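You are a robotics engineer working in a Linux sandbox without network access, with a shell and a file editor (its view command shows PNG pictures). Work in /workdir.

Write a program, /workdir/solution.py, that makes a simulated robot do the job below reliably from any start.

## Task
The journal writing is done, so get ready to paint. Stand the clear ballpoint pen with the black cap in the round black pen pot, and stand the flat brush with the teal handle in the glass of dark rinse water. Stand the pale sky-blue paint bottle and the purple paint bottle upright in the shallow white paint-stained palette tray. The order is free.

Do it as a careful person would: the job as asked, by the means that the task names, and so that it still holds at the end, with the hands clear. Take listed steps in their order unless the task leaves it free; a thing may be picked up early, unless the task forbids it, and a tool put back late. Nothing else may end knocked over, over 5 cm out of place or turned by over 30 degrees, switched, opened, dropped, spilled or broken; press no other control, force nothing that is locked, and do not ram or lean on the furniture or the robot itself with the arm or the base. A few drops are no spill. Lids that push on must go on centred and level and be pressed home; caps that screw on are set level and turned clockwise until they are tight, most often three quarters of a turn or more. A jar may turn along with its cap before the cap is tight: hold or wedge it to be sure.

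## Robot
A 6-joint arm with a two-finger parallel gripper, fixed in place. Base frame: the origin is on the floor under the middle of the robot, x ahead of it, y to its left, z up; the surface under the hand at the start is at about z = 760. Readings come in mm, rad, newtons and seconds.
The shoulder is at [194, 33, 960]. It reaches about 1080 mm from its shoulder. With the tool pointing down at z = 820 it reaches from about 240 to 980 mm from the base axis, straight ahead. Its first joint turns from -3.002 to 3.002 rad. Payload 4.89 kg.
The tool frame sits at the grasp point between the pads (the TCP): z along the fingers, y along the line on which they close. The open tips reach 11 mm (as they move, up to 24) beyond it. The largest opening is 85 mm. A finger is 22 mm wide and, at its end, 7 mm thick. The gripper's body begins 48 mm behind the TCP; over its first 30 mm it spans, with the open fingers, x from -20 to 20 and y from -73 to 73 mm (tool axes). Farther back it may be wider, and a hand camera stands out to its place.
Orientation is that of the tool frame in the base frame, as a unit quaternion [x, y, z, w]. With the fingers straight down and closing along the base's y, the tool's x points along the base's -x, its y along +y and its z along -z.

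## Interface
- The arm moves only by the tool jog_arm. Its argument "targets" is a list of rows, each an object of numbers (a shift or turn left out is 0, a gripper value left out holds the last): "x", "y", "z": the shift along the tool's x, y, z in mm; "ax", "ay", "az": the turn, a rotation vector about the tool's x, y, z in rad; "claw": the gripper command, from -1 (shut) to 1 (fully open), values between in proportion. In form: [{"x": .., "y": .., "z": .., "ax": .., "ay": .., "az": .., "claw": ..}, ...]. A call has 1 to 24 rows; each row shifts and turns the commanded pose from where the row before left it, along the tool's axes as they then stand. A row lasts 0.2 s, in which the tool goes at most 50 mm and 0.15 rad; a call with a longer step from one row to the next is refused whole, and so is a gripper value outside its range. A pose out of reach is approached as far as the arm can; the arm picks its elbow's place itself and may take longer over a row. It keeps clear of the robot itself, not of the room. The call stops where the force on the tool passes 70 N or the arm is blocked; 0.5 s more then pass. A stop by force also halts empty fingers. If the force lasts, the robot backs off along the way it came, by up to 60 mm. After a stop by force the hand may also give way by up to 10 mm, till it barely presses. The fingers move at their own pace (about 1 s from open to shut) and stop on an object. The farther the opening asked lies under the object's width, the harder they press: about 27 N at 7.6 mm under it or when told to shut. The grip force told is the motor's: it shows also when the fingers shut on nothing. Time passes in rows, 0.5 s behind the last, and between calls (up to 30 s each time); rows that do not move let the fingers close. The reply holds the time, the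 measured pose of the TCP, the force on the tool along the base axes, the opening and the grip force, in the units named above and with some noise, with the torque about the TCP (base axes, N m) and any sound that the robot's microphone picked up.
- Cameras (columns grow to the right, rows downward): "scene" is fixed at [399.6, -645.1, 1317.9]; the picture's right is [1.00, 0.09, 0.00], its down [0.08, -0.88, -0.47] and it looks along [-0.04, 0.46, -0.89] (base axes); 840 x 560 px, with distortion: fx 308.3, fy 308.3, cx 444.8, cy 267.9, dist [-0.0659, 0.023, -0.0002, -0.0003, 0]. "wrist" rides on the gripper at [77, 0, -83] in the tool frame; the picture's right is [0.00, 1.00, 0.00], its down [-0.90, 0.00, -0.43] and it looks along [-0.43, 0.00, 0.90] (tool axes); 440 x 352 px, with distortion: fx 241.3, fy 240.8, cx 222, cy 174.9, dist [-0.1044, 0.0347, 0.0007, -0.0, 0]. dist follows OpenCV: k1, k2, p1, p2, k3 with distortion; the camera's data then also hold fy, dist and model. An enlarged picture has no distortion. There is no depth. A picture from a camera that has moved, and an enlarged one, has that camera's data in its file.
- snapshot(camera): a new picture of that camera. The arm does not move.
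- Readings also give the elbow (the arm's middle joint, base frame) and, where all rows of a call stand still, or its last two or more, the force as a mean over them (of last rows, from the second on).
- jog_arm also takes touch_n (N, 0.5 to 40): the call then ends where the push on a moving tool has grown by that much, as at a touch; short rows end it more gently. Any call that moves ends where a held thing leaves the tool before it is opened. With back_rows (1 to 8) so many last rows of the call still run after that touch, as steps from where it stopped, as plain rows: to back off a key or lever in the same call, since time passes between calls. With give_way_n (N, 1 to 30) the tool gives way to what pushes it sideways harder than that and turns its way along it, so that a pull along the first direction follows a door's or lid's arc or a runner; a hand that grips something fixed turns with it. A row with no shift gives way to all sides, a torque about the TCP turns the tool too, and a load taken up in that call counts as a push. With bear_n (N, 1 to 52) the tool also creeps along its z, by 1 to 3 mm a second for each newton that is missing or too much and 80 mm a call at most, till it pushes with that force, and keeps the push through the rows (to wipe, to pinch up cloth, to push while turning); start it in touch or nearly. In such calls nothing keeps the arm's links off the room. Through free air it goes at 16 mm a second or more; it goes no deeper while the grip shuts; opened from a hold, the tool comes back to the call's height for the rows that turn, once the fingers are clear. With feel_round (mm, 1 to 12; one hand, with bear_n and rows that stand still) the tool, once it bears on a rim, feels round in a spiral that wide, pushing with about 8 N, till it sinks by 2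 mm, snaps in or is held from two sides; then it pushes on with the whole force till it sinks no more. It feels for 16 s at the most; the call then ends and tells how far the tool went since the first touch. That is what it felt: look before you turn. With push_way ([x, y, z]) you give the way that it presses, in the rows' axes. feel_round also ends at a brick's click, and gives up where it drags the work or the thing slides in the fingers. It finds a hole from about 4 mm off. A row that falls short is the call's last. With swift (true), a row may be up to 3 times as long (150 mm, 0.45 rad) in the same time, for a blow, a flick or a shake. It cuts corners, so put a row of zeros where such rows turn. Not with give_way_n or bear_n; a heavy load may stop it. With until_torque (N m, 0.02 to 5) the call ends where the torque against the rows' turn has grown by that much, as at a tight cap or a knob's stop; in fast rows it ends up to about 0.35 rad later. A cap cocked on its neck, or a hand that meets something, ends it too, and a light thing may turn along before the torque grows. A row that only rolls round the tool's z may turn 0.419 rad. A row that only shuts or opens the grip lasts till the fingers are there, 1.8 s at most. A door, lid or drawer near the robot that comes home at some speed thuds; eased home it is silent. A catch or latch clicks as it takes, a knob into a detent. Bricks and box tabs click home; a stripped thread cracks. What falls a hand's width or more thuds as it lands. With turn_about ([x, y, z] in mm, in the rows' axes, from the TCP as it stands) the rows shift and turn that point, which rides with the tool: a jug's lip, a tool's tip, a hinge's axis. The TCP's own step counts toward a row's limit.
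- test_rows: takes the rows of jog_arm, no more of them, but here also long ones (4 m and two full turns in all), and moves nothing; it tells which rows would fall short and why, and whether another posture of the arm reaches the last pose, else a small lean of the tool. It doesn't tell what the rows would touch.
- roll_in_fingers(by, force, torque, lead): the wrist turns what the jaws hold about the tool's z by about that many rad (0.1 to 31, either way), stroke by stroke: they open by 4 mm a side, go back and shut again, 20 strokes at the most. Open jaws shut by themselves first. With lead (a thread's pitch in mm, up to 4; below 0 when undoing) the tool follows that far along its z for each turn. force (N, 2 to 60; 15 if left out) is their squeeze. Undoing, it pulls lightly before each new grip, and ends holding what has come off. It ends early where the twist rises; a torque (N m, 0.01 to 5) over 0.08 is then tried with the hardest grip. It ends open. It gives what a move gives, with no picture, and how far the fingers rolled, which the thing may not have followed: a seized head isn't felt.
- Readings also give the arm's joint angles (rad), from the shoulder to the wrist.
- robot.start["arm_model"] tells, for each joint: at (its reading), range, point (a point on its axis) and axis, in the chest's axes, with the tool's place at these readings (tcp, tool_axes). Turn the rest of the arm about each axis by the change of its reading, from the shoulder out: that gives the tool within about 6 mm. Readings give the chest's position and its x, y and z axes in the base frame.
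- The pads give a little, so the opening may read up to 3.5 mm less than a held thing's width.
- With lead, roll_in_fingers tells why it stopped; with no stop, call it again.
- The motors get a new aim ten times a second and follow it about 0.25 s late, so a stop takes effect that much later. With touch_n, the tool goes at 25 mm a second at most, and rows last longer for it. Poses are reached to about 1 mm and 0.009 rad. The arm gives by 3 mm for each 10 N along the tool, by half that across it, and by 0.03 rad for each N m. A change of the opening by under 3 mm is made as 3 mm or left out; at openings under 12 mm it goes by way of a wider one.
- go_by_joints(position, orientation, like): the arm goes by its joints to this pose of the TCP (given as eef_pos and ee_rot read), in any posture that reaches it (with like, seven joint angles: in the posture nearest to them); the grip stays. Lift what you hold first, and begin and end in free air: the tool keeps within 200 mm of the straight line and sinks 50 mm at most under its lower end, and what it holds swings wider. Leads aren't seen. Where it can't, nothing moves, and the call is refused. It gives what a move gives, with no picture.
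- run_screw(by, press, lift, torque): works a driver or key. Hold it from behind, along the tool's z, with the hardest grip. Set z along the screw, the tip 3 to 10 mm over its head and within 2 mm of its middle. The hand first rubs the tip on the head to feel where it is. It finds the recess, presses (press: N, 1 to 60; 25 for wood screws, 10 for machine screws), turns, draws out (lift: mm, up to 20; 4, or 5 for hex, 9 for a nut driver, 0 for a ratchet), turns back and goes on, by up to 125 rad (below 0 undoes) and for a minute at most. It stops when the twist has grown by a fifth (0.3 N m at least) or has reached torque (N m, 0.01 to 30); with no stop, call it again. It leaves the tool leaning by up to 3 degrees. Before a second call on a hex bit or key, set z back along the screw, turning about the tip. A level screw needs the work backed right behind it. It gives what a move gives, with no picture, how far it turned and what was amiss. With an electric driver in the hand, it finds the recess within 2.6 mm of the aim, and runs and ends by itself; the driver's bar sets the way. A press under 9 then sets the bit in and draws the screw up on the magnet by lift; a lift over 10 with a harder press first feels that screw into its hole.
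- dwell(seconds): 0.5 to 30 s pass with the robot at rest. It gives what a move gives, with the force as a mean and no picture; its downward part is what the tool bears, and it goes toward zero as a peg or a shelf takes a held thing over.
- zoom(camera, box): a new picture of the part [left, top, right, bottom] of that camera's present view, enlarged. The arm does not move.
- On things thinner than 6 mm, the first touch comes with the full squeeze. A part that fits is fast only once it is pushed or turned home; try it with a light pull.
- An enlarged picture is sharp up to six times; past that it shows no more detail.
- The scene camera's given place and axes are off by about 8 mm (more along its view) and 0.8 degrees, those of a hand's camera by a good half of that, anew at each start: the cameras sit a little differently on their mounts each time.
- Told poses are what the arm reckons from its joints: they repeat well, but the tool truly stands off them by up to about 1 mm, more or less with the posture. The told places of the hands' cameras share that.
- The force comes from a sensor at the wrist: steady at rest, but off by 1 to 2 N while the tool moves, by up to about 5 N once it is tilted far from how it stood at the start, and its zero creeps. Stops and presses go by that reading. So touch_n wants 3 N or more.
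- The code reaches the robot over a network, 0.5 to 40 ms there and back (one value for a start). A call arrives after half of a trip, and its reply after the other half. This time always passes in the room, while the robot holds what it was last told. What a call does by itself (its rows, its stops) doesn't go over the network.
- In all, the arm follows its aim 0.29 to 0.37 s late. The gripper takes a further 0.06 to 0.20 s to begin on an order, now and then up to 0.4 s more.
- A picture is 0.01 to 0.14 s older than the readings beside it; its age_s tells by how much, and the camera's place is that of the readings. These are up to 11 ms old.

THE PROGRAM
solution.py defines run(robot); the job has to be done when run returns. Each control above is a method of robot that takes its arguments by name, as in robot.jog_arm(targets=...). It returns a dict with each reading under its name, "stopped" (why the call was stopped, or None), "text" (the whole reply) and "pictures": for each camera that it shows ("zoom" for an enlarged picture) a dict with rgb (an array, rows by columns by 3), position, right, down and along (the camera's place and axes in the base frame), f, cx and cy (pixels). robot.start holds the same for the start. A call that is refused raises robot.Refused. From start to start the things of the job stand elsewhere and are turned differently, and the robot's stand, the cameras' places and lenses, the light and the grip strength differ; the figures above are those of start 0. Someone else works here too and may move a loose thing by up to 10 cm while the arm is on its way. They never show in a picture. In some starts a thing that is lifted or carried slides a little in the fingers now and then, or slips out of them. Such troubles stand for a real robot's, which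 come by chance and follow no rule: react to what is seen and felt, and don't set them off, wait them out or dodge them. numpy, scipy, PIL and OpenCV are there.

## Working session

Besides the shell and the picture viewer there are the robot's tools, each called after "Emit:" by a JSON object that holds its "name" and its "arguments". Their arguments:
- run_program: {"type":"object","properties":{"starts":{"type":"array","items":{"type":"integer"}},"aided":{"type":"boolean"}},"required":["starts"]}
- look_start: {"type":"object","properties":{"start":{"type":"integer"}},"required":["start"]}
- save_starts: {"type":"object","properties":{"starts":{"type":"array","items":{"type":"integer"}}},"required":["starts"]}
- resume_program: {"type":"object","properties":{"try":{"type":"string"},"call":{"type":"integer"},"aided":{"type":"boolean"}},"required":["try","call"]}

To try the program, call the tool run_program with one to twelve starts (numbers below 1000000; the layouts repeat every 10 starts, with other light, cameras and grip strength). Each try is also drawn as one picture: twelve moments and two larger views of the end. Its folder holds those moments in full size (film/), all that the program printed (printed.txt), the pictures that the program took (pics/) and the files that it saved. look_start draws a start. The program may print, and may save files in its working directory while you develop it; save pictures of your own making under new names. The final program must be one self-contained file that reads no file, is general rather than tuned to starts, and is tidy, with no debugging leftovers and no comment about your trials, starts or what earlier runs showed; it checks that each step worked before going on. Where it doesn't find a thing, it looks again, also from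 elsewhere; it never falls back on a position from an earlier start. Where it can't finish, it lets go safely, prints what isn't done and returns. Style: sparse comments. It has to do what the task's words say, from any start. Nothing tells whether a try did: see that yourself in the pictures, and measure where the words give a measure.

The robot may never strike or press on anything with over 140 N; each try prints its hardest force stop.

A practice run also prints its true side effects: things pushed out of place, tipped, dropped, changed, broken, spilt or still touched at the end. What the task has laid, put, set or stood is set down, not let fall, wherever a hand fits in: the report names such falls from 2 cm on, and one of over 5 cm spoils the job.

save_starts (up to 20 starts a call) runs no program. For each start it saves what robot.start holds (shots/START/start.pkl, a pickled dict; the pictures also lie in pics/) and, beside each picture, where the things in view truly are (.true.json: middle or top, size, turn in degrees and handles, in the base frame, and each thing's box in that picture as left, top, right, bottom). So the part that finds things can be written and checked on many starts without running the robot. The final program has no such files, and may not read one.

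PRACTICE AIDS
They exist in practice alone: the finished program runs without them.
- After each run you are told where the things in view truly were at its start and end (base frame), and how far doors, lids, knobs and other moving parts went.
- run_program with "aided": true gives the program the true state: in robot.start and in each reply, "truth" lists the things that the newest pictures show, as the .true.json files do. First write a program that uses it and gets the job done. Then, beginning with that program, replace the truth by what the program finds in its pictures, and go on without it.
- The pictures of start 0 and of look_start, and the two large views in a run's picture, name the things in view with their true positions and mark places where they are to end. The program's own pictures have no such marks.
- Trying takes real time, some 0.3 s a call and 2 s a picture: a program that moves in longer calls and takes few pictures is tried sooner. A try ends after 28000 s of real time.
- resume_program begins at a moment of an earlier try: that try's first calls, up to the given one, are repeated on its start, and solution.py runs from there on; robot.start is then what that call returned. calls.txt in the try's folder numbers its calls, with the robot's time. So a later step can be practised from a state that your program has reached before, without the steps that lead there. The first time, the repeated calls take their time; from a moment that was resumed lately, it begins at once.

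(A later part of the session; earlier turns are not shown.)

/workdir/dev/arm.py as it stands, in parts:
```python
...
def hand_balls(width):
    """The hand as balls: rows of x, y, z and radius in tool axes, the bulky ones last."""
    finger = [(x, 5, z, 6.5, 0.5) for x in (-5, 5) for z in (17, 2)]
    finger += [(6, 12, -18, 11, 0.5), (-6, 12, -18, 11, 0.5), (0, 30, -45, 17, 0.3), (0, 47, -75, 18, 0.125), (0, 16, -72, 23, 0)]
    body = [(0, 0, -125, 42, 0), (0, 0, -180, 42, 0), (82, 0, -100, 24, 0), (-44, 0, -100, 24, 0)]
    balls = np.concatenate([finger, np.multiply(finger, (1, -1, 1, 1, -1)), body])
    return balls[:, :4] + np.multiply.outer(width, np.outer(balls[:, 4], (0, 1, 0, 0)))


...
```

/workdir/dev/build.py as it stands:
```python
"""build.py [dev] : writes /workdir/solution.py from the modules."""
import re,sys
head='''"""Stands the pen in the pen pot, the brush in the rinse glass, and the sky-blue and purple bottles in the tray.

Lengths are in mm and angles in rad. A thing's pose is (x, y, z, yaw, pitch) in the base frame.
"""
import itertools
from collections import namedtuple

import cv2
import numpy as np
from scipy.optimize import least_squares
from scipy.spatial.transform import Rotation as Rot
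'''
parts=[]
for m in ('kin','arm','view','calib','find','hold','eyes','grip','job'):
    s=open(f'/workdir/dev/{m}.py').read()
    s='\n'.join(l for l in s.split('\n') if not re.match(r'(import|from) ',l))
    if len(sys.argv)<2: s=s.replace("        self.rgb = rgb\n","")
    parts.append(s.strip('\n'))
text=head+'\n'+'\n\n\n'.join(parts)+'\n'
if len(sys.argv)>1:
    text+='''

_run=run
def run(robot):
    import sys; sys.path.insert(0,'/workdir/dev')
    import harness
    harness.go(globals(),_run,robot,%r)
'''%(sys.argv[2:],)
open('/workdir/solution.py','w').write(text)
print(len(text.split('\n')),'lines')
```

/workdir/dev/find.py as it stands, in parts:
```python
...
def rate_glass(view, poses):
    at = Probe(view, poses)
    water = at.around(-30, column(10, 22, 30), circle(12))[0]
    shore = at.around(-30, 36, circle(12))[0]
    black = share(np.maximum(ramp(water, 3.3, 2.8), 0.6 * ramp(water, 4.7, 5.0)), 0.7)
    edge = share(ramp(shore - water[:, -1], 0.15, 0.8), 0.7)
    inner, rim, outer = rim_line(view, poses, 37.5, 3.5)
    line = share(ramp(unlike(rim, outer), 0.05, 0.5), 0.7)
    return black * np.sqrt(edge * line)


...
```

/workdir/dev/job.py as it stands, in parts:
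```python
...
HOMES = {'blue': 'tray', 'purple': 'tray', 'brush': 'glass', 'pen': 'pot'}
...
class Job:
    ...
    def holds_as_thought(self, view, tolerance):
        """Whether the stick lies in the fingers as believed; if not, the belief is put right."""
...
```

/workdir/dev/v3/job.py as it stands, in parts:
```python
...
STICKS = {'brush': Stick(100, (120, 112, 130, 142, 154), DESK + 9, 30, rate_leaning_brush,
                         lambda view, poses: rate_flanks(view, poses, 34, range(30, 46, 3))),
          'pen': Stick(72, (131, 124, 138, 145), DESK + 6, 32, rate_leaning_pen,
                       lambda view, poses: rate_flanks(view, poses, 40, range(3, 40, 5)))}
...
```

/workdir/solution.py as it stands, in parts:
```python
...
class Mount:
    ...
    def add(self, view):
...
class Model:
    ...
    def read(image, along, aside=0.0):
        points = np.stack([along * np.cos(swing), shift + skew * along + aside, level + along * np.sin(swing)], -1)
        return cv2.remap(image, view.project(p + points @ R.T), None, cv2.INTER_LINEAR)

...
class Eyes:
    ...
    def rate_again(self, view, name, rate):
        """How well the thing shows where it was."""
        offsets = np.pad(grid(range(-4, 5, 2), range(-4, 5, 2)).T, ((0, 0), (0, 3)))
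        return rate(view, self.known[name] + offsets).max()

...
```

```bash
cd /workdir; sed -n 900,1320p solution.py
```

```text
            if apart(cup, middle) < reach:
                found += MODELS[name].search(view, cup, 80, lift=cup[2] - DESK - 2)
        return sorted(found, key=lambda f: -f[0])

    def note_neighbours(self, view, spot):
        for name in RADII:
            for score, pose in MODELS[name].search(view, spot, 220):
                if score > SURE[name] + 0.05:
                    self.known[name] = pose

    def examine(self, name, spot):
        """Looks closely at a place, if need be again from other sides; returns the best (score, pose, view)."""
        best, yaw = (0.0, None, None), None
        for slant in (0.0, 0.0, 0.3, -0.25):
            view = self.look_at(spot, yaw, slant)
            self.note_neighbours(view, spot)
            found = self.sightings(name, view, spot, 170)
            if not found or found[0][0] < 0.42:
                if yaw is not None:
                    break
            else:
                score, pose = found[0]
                centred, spot = apart(pose, spot) < 50, pose
                if not centred:
                    continue
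                best = max(best, (score, pose, view), key=lambda b: b[0])
                if score > SURE[name]:
                    break
            yaw = angles_of(self.arm.R)[0] + 1.6
        return best

    def leads(self, name):
        """Ever wider guesses at where a thing is, as batches of places."""
        def ranked(views):
            found = [f for view in views for f in self.sightings(name, view, most=2)]
            return [pose for score, pose in sorted(found, key=lambda f: -f[0]) if score > 0.35]

        if name in self.known:
            last = self.known[name]
            yield [last]
            yaw = angles_of(self.arm.R)[0]
            yield ranked([self.look_at(self.arm.easy_reach(last), yaw + turn, 0, 450) for turn in (0, np.pi)])
        else:
            yield ranked(self.overview)
        for shift in (0.25, 0.0):
            yield ranked(self.sweep(shift))

    def locate(self, name):
        """Finds a thing anew; returns its pose and the picture that shows it."""
        best = (0.0, None, None)
        for batch, places in enumerate(self.leads(name)):
            tried = []
            for place in places:
                if len(tried) < 4 and best[0] < SURE[name] and all(apart(place, other) > 45 for other in tried):
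                    tried.append(place)
                    try:
                        best = max(best, self.examine(name, place), key=lambda b: b[0])
                    except Trouble:
                        continue
            unmoved = name in self.known and best[0] and apart(best[1], self.known[name]) < 8
            if unmoved or best[0] > (LIKELY if batch else SURE)[name]:
                self.known[name] = best[1]
                return best[1:]
        self.known.pop(name, None)
        raise Trouble(f'the {name} was not found')

    def clear_spots(self, radius):
        """The barest places between the things on the desk, best first."""
        things = np.array([(*pose[:2], DESK) for pose in self.known.values()])
        spots = np.array([a + s * (b - a) for a, b in itertools.product(things, repeat=2) for s in (0.25, 0.45)])
        rings = np.concatenate([r * radius * heading(circle(24)) for r in (0.3, 0.65, 1)])
        clutter = np.ones(len(spots))
        for view in self.overview:
            c = view.sample(spots[:, None] + rings)
            paper = grey(c) * ramp(c[0], 4.4, 4.8)
            clutter = np.fmin(clutter, (unlike(c, np.roll(c, 1, -1)) + paper / 2).mean(1))
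        free = clearance(spots[:, None], radius, self.posts() + [(x, y, 50, DESK + 60) for x, y, _ in things])
        awkward = np.array([apart(spot, self.arm.easy_reach(spot)) + apart(spot, self.middle()) / 4 for spot in spots])
        return spots[np.argsort(clutter + np.maximum(40 - free, 0) / 200 + awkward / 1000)]

    def rate_again(self, view, name, rate):
        """How well the thing shows where it was."""
        offsets = np.pad(grid(range(-4, 5, 2), range(-4, 5, 2)).T, ((0, 0), (0, 3)))
        return rate(view, self.known[name] + offsets).max()

    def follow_up(self, name, least):
        """From where the hand is: the thing's pose if it is still about where it was, else None."""
        pose = self.known[name]
        model = models_of(name)[name in PAINTS and not upright(pose)]
        score, now = model.refine(self.shoot(), pose)
        return now if score > least and apart(now, pose) < 14 else None


# A stick's grips from its tip, its cup's floor and inner radius, and how stick and cup are rated.
Stick = namedtuple('Stick', 'grips floor rest rate_leaning rate_cup')
STICKS = {'brush': Stick((120, 112, 130, 142, 154), DESK + 9, 30, rate_leaning_brush,
                         lambda view, poses: rate_flanks(view, poses, 34, range(30, 46, 3))),
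          'pen': Stick((131, 124, 138, 145), DESK + 6, 32, rate_leaning_pen,
                       lambda view, poses: rate_flanks(view, poses, 40, range(3, 40, 5)))}

# Ways to take a thing: stops (above, near, there), tool axes, opening and cost; the thing's lower end and its way up
# in tool axes; and whether it can be stood from that grip or has to be laid down better first.
Grasps = namedtuple('Grasps', 'stops axes opening cost end along final')


def both_ways(*degrees):
    return np.radians([0, *degrees, *np.negative(degrees)])


def in_tool(vectors, R):
    return (vectors[..., None, :] @ R)[..., 0, :]


def tips_advance(name, opening, R):
    """How far the fingertips sink as they shut on the thing."""
    return (tip_reach(SHAPES[name].width) - tip_reach(opening)) * -R[..., 2, 2]


def standing_grasps(pose):
    yaw, tilt = grid(circle(72), np.radians([0, 10, 20, 30, 40, -30, -45, -58]))
    R = tool_axes(yaw, tilt)
    stops = pose[:3] - 28.5 * UP - column(95, 62, 0) * R[:, None, :, 2]
    cost = np.abs(tilt - 0.2) + 3 * (tilt < 0)
    return Grasps(stops, R, np.full(len(R), 52), cost, -60 * R[:, 2], R[:, 2], np.full(len(R), True))


def lying_grasps(name, pose, posts):
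    """The fingers may shut askew: the thing then turns square to them."""
    shape = SHAPES[name]
    if name in PAINTS:
        grip, side, turn, tilt, roll = grid((56, 45, 34), (0, np.pi), both_ways(6, 12, 22, 32), both_ways(22, 33, 45, 52),
                                            both_ways(14, 26))
        final = (grip > 50) & np.where(side, tilt > 0.3, tilt < -0.7)
        cost = np.abs(grip - np.where(final, 56, 45)) / 30 + np.where(final, side / 3 + np.abs(tilt), 5 + np.abs(tilt))
        yaw, heights = pose[3], column(110, 55, 0)
    else:
        grips = STICKS[name].grips
        grip, side, turn, tilt, roll = grid((*grips, 95, 70, 45), (0, np.pi), both_ways(4, 8, 13, 22, 33, 45),
                                            both_ways(10, 20, 33), [0])
        final = (grip > 100) & (side == 0) & (tilt < 0.4)
        cost = np.abs(grip - grips[0]) / 40 + np.where(final, 8 * np.abs(tilt), 5 + 3 * np.abs(tilt))
        yaw, heights = pose[3] + np.pi, column(95, 32, 0)
    R, along = tool_axes(yaw + side + turn, tilt, roll), heading(yaw + turn)
    opening = shape.width / np.cos(turn) + 22 * np.abs(np.tan(turn)) + 20 * (1 - np.abs(roll))
    corner = np.c_[np.full(len(R), 11), opening / 2 + 7, tip_reach(opening)]
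    rise = np.sum(np.abs(R[:, 2]) * corner, 1) + tips_advance(name, opening, R) - shape.width / 2
    held = pose[:3] + (grip - shape.foot)[:, None] * heading(yaw)
    there = held + (rise / R[:, 2, 2])[:, None] * R[..., 2]
    end = held - grip[:, None] * along
    turned = end[:, None] + np.linspace(shape.radius, shape.length - shape.radius, 9)[:, None] * along[:, None]
    cost += 3 * np.abs(turn) + 4 * np.abs(roll) + np.clip(-clearance(turned, shape.width / 2, posts), 0, 10) / 2
    cost[corner[:, 1] * np.abs(np.sin(roll)) > 15] = np.inf
    return Grasps(there[:, None] + heights * UP, R, opening, cost, in_tool(end - there, R), in_tool(along, R), final)


def grasps_of(name, pose, posts):
    return standing_grasps(pose) if upright(pose) else lying_grasps(name, pose, posts)


HOMES = {'blue': 'tray', 'purple': 'tray', 'brush': 'glass', 'pen': 'pot'}
WORDING = {'blue': 'the sky-blue bottle is not standing in the tray', 'purple': 'the purple bottle is not standing in the tray',
           'brush': 'the brush is not standing in the glass', 'pen': 'the pen is not standing in the pot'}


class Job:
    def __init__(self, robot):
        self.arm = Arm(robot)
        self.eyes = Eyes(robot, self.arm)
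        self.undone = list(HOMES)
        self.missed = []

    def close_in(self, name):
        """Brings the open fingers just short of the thing, checking that it is still there; returns the grasp."""
        arm, eyes, doubted = self.arm, self.eyes, None
        for _ in range(4):
            pose, _ = eyes.locate(name)
            sure, doubted = doubted is not None and apart(doubted, pose) < 4, pose
            posts = eyes.posts(without=name)
            stops, R, opening, cost = grasps_of(name, pose, posts)[:4]
            for old in self.missed:
                cost += 4 * np.exp(-np.linalg.norm(stops[:, 2] - old.stops[2], axis=1) / 15 - np.abs(R - old.axes).max((1, 2)))
            i = arm.go_best(stops, R, cost, posts, opening, want=7)
            seen = pose if sure else eyes.follow_up(name, 0.5)
            if seen is None:
                continue
            eyes.known[name] = seen
            grasp = Grasps(*(v[i] for v in grasps_of(name, seen, posts)))
            a0, a1 = angles_of(arm.R), angles_of(grasp.axes)
            arm.follow(line(arm.p, a0, grasp.stops[0], a0 + wrap(a1 - a0)), width=grasp.opening)
            if not arm.shift(grasp.stops[1], 5, touch_n=5):
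                self.missed.append(grasp)
            elif sure or eyes.follow_up(name, 0.42) is not None:
                return grasp
            arm.shift(grasp.stops[0])
        raise Trouble(f'the hand could not get at the {name}')

    def pick(self, name):
        """Takes the thing up; returns whether it can be stood from this grip."""
        arm, grasp = self.arm, self.close_in(name)
        there = grasp.stops[2]
        if upright(self.eyes.known[name]):
            reached = arm.shift(there, 5, touch_n=5)
        else:
            touched = not (arm.shift(there + 14 * UP, 4, touch_n=4) and arm.shift(there - 14 * UP, 1.5, touch_n=4))
            arm.shift(arm.p + tips_advance(name, grasp.opening, arm.R) * UP if touched else there)
            reached = arm.p[2] < there[2] + 35
        push = arm.reply['contact_force'][2]
        if reached:
            arm.stay(0)
        on_top = arm.reply['contact_force'][2] > push + 4
        if not reached or on_top or abs(arm.width - SHAPES[name].width) > 4.5:
            self.missed.append(grasp)
            arm.stay(grasp.opening)
            arm.shift(grasp.stops[0])
            raise Trouble(f'the fingers missed the {name}')
        arm.load = Load(name, grasp.end, grasp.along)
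        arm.shift(arm.p + 60 * UP, 15)
        return grasp.final

    def release(self, opening):
        arm = self.arm
        arm.load = None
        arm.stay(opening)
        arm.shift(arm.p - 65 * arm.R[:, 2], 20)

    def set_aside(self):
        """Sets the load down on a bare spot, turned so that it can be taken well."""
        arm, eyes, load = self.arm, self.eyes, self.arm.load
        name, posts, opening = load.name, eyes.posts(), load.shape.width + 20
        stands = name in PAINTS and abs(load.tilt) < 0.9
        R = tool_axes(circle(12), load.tilt if stands else np.arctan(-load.along[2] / load.along[0]))
        along, model = R @ load.along, models_of(name)[0 if stands else -1]
        spot = np.r_[eyes.clear_spots(load.shape.length / 2 + 20)[0, :2], model.height]
        poses = [np.r_[spot, np.arctan2(u[1], u[0]) + np.pi * (name in STICKS), stands * TURN / 4] for u in along]
        options = [grasps_of(name, pose, posts) for pose in poses]
        cost = np.array([(g.cost - arm.merits(g.stops, g.axes, posts, g.opening, 15)).min() for g in options])
        there = spot - R @ load.end - (88.5 if stands else load.shape.foot) * along
        try:
            i = arm.go_best(there[:, None] + column(110, 35) * UP, R, cost, posts, opening)
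            eyes.known[name] = poses[i]
            arm.shift(there[i] + 35 * UP, 5, touch_n=4)
        except Trouble:
            eyes.known[name] = np.r_[arm.p[:2], DESK, 0, 0]
        arm.shift(np.r_[arm.p[:2], DESK], 2.5, touch_n=4)
        arm.shift(arm.p + UP)
        self.release(opening)

    def stand_bottle(self, name, tray, sure):
        arm, eyes, load = self.arm, self.eyes, self.arm.load
        posts = eyes.posts()
        yaw, along, across = grid(circle(36), (-38, 38, -60, 60, -78, 78, 0), (0, -20, 20))
        R = tool_axes(yaw, load.tilt)
        foot = tray[:3] + along[:, None] * heading(tray[3]) + across[:, None] * heading(tray[3] + TURN / 4) - 13 * UP
        there = foot - R @ load.end
        free = clearance(foot[:, None] + 25 * UP, 17.5, [post for post in posts if post[3] > DESK + 25])
        cost = np.abs(np.abs(along) - 38) / 25 + np.abs(across) / 25 + np.maximum(35 - free, 0) / 4
        stops = np.stack([there + 115 * UP, there + 60 * UP, there, there - 65 * R[..., 2]], 1)
        i = arm.go_best(stops, R, cost, posts, 55, want=25)
        arm.shift(there[i] + 28 * UP, 5, touch_n=5)
        if sure or eyes.rate_again(eyes.shoot(), 'tray', rate_tray) > 0.55:
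            touched = not arm.shift(there[i] - 25 * UP, 2.5, touch_n=4)
            if touched and arm.p[2] - there[i, 2] < (36 if sure else 11):
                eyes.known[name] = np.r_[foot[i] + 88.5 * UP, 0, TURN / 4]
                self.release(55)
                return True
        arm.shift(stops[i, 0])
        return False

    def holds_as_thought(self, view, tolerance):
        """Whether the stick lies in the fingers as believed; if not, the belief is put right."""
        load = self.arm.load
        end, along = find_hold(view, load.name, np.linalg.norm(load.end - 20 * UP))
        if np.linalg.norm(end - load.end) < tolerance:
            return True
        print(f'the {load.name} has shifted in the fingers')
        self.arm.load = Load(load.name, end, along)
        return False

    def aim_stick(self, name, cup):
        """Brings the stick's tip over the cup, anew if it has swung in the fingers; returns the hand's way in."""
        arm, eyes = self.arm, self.eyes
        yaw, depth = circle(36), cup[2] - STICKS[name].floor
        for tolerance in (15, 17, 19, 22):
            R = tool_axes(yaw, arm.load.tilt)
            over = cup[:3] - R @ arm.load.end
            there = over - depth * UP - heading(yaw) * depth * np.tan(LEAN) / 2
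            stops = np.stack([over + 30 * UP, over, there, there - 65 * R[..., 2]], 1)
            i = arm.go_best(stops, R, 0, eyes.posts(), 30)
            if self.holds_as_thought(eyes.shoot(), tolerance):
                return over[i], there[i]
        raise Trouble(f'the {name} does not stay put in the fingers')

    def stand_stick(self, name, cup, sure):
        arm, eyes = self.arm, self.eyes
        over, there = self.aim_stick(name, cup)
        inside = arm.shift(over - 10 * UP, 5, touch_n=4) and arm.shift(there + 22 * UP, 5, touch_n=4)
        view = eyes.shoot()
        if inside and self.holds_as_thought(view, 30) and (sure or eyes.rate_again(view, HOMES[name], STICKS[name].rate_cup) > 0.8):
            if not arm.shift(there - 18 * UP, 1.5, touch_n=3) or sure:
                arm.shift(arm.p + 1.5 * UP)
                pose = np.r_[arm.p + arm.R @ arm.load.end, angles_of(arm.R)[0] + np.pi, LEAN - TURN / 4]
                pose[:3] -= SHAPES[name].foot * axis_of(pose)
                eyes.leaning[name] = pose
                eyes.known.pop(name)
                self.release(32)
                return True
        arm.shift(over)
        arm.shift(over + 30 * UP)
        return False

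    def stand(self, name):
        """Stands the load in its home. A home that was in doubt but is found unmoved is taken as sure."""
        doubted = None
        for _ in range(4):
            home, _ = self.eyes.locate(HOMES[name])
            sure, doubted = doubted is not None and apart(doubted, home) < 6, home
            if (self.stand_stick if name in STICKS else self.stand_bottle)(name, home, sure):
                return
        raise Trouble(f'the {name} would not go into the {HOMES[name]}')

    def set_anew(self, name):
        """Lifts a stick that has fallen into its cup, and sets it down there."""
        arm, pose, shape = self.arm, self.eyes.leaning.pop(name), SHAPES[name]
        top = pose[:3] + (shape.foot + 22 - shape.length) * axis_of(pose) + 12 * UP
        stops = np.stack([top + column(75, 0) * UP] * 2)
        arm.go_best(stops, tool_axes(pose[3] + np.array([0, np.pi])), 0, self.eyes.posts(), 50)
        self.eyes.leaning[name] = pose
        arm.stay(50)
        if arm.shift(top, 5, touch_n=4):
            arm.stay(0)
            arm.shift(top + 30 * UP, 10)
            arm.shift(top - 8 * UP, 1.5, touch_n=3)
        self.release(50)

    def leans_in_cup(self, name):
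        """Whether two views, one of them from the side, agree on the stick standing on the cup's floor."""
        eyes, stick = self.eyes, STICKS[name]
        cup, view = eyes.locate(HOMES[name])
        x, y, side = grid(range(-40, 41, 4), range(-40, 41, 4), circle(90))
        rim, tip = heading(side), np.c_[x, y, np.full(len(x), stick.floor - cup[2])]
        fits = (np.hypot(x, y) < stick.rest + 8) & (np.sum(tip * rim, 1) < -20)
        u = unit(tip - stick.rest * rim)[fits]
        poses = np.c_[cup[:3] + tip[fits] - SHAPES[name].foot * u, np.arctan2(u[:, 1], u[:, 0]), np.arcsin(u[:, 2])]
        scores = [stick.rate_leaning(view, poses)]
        if scores[0].max() > 0.3 or name in eyes.leaning:
            likely = poses[scores[0].argmax()] if scores[0].max() > 0.5 else eyes.leaning.get(name, poses[scores[0].argmax()])
            for turn in sorted((-TURN / 4, TURN / 4), key=lambda t: abs(wrap(likely[3] + t - angles_of(self.arm.R)[0]))):
                scores.append(stick.rate_leaning(eyes.look_at(cup, likely[3] + turn, 0.45), poses))
                agreed = np.sort(scores, 0)[-2]
                if agreed.max() > 0.45:
                    eyes.leaning[name] = poses[agreed.argmax()]
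                    return True
        if eyes.leaning.pop(name, None) is not None:
            eyes.known[name] = np.r_[cup[:2], DESK, 0, 0]
        return False

    def is_home(self, name):
        if name in STICKS:
            return self.leans_in_cup(name)
        tray, _ = self.eyes.locate('tray')
        pose, _ = self.eyes.locate(name)
        along, across = (abs((pose - tray)[:3] @ heading(tray[3] + turn)) for turn in (0, TURN / 4))
        return upright(pose) and along < 96 and across < 46

    def bring_home(self, name):
        """Looks whether the thing is where it belongs and takes it there if not; returns (done, had to be moved)."""
        arm, moved, fallen = self.arm, False, False
        for attempts_left in range(7, -1, -1):
            try:
                if arm.load:
                    self.set_aside()
                home = self.is_home(name)
                if home and not fallen or not attempts_left:
                    return home, moved
                moved, fallen = True, False
                if home and name in STICKS:
                    self.set_anew(name)
                elif self.pick(name):
                    self.stand(name)
            except Dropped as dropped:
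                print(f'the {dropped} slipped out of the fingers; looking for it')
                fallen = True
                self.eyes.known[str(dropped)] = np.r_[arm.p[:2], DESK, 0, 0]
            except Trouble as trouble:
                print(trouble)
        return False, moved

    def work(self):
        self.eyes.begin()
        for name in ('pot', 'glass'):
            try:
                self.eyes.locate(name)
            except Trouble as trouble:
                print(trouble)
        for _ in range(3):
            results = {name: self.bring_home(name) for name in HOMES}
            self.undone = [name for name, (done, _) in results.items() if not done]
            if not any(moved for _, moved in results.values()):
                break

    def finish(self):
        arm = self.arm
        if arm.load:
            self.set_aside()
        arm.shift(np.r_[arm.p[:2], max(arm.p[2], arm.height_over(self.eyes.posts(), arm.R) + 30)])


def run(robot):
    job = Job(robot)
    for stage in (job.work, job.finish):
        try:
            stage()
        except Exception as trouble:
            print(f'stopped: {trouble!r}')
    for name in job.undone:
        print(f'Not done: {WORDING[name]}.')
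    if not job.undone:
        print('Done: the pen, the brush and both bottles are in their places.')
```

```bash
cd /workdir/dev; python - <<'EOF'
import re
s=open('arm.py').read()
old="""    finger += [(6, 12, -18, 11, 0.5), (-6, 12, -18, 11, 0.5), (0, 30, -45, 17, 0.3), (0, 47, -75, 18, 0.125), (0, 16, -72, 23, 0)]
"""
new="""    finger += [(x, 12, -18, 11, 0.5) for x in (6, -6)]
    finger += [(0, 30, -45, 17, 0.3), (0, 47, -75, 18, 0.125), (0, 16, -72, 23, 0)]
"""
assert old in s
open('arm.py','w').write(s.replace(old,new))
s=open('job.py').read()
old="""        if inside and self.holds_as_thought(view, 30) and (sure or eyes.rate_again(view, HOMES[name], STICKS[name].rate_cup) > 0.8):
"""
new="""        cup_there = sure or eyes.rate_again(view, HOMES[name], STICKS[name].rate_cup) > 0.8
        if inside and self.holds_as_thought(view, 30) and cup_there:
"""
assert old in s
open('job.py','w').write(s.replace(old,new))
EOF
python build.py; awk 'length>128 {print FILENAME": "FNR": "length}' /workdir/solution.py
python - <<'EOF'
import ast,re,collections
src=open('/workdir/solution.py').read()
t=ast.parse(src)
defs=[]
for n in ast.walk(t):
    if isinstance(n,(ast.FunctionDef,ast.ClassDef)): defs.append(n.name)
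for n in t.body:
    if isinstance(n,ast.Assign):
        for x in n.targets:
            for y in ast.walk(x):
                if isinstance(y,ast.Name): defs.append(y.id)
    if isinstance(n,(ast.Import,ast.ImportFrom)):
        for a in n.names: defs.append(a.asname or a.name)
for d in sorted(set(defs)):
    c=len(re.findall(r'\b'+d+r'\b',src))
    if c<2: print('unused',d)
# attributes stored but never loaded
st=set();ld=set()
for n in ast.walk(t):
    if isinstance(n,ast.Attribute):
        (st if isinstance(n.ctx,ast.Store) else ld).add(n.attr)
print('attrs never read',st-ld)
# locals never read
for f in ast.walk(t):
    if isinstance(f,ast.FunctionDef):
        s=set();l=set()
        for n in ast.walk(f):
            if isinstance(n,ast.Name):(s if isinstance(n.ctx,ast.Store) else l).add(n.id)
        s|={a.arg for a in f.args.args}
        u=s-l-{'_','self'}
        if u: print(f.name,u)
print([l for l in src.splitlines() if '#' in l])
print(re.findall(r'open\(|pickle|truth|sys\.|os\.',src))
EOF
```

```text
1320 lines
unused __call__
attrs never read set()
rate_glass {'inner'}
['# Length, radius with a margin, width between the pads, distance of the lower end from the pose, and lean when stood.', "        # Near the robot's mast and at full stretch the hand can rise and sink only aslant.", '# Radius against the distance from the tip, for each pair of edges that a stick shows.', "            # A stick can't lie through a cup, but it can lie across its rim.", "# A stick's grips from its tip, its cup's floor and inner radius, and how stick and cup are rated.", "# Ways to take a thing: stops (above, near, there), tool axes, opening and cost; the thing's lower end and its way up", '# in tool axes; and whether it can be stood from that grip or has to be laid down better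 first.']
[]
```

```bash
cd /workdir/dev; sed -i 's/    inner, rim, outer = rim_line(view, poses, 37.5, 3.5)/    _, rim, outer = rim_line(view, poses, 37.5, 3.5)/' find.py; python build.py; cp /workdir/solution.py /workdir/solution_v4.py; python -c "
import ast;ast.parse(open('/workdir/solution.py').read());print('ok')"; grep -n "_, rim, outer" /workdir/solution.py; md5sum /workdir/solution.py
```

```text
1320 lines
ok
617:    _, rim, outer = rim_line(view, poses, 37.5, 3.5)
6eed39e1aab89a7f28c199d08ac635ea  /workdir/solution.py
```

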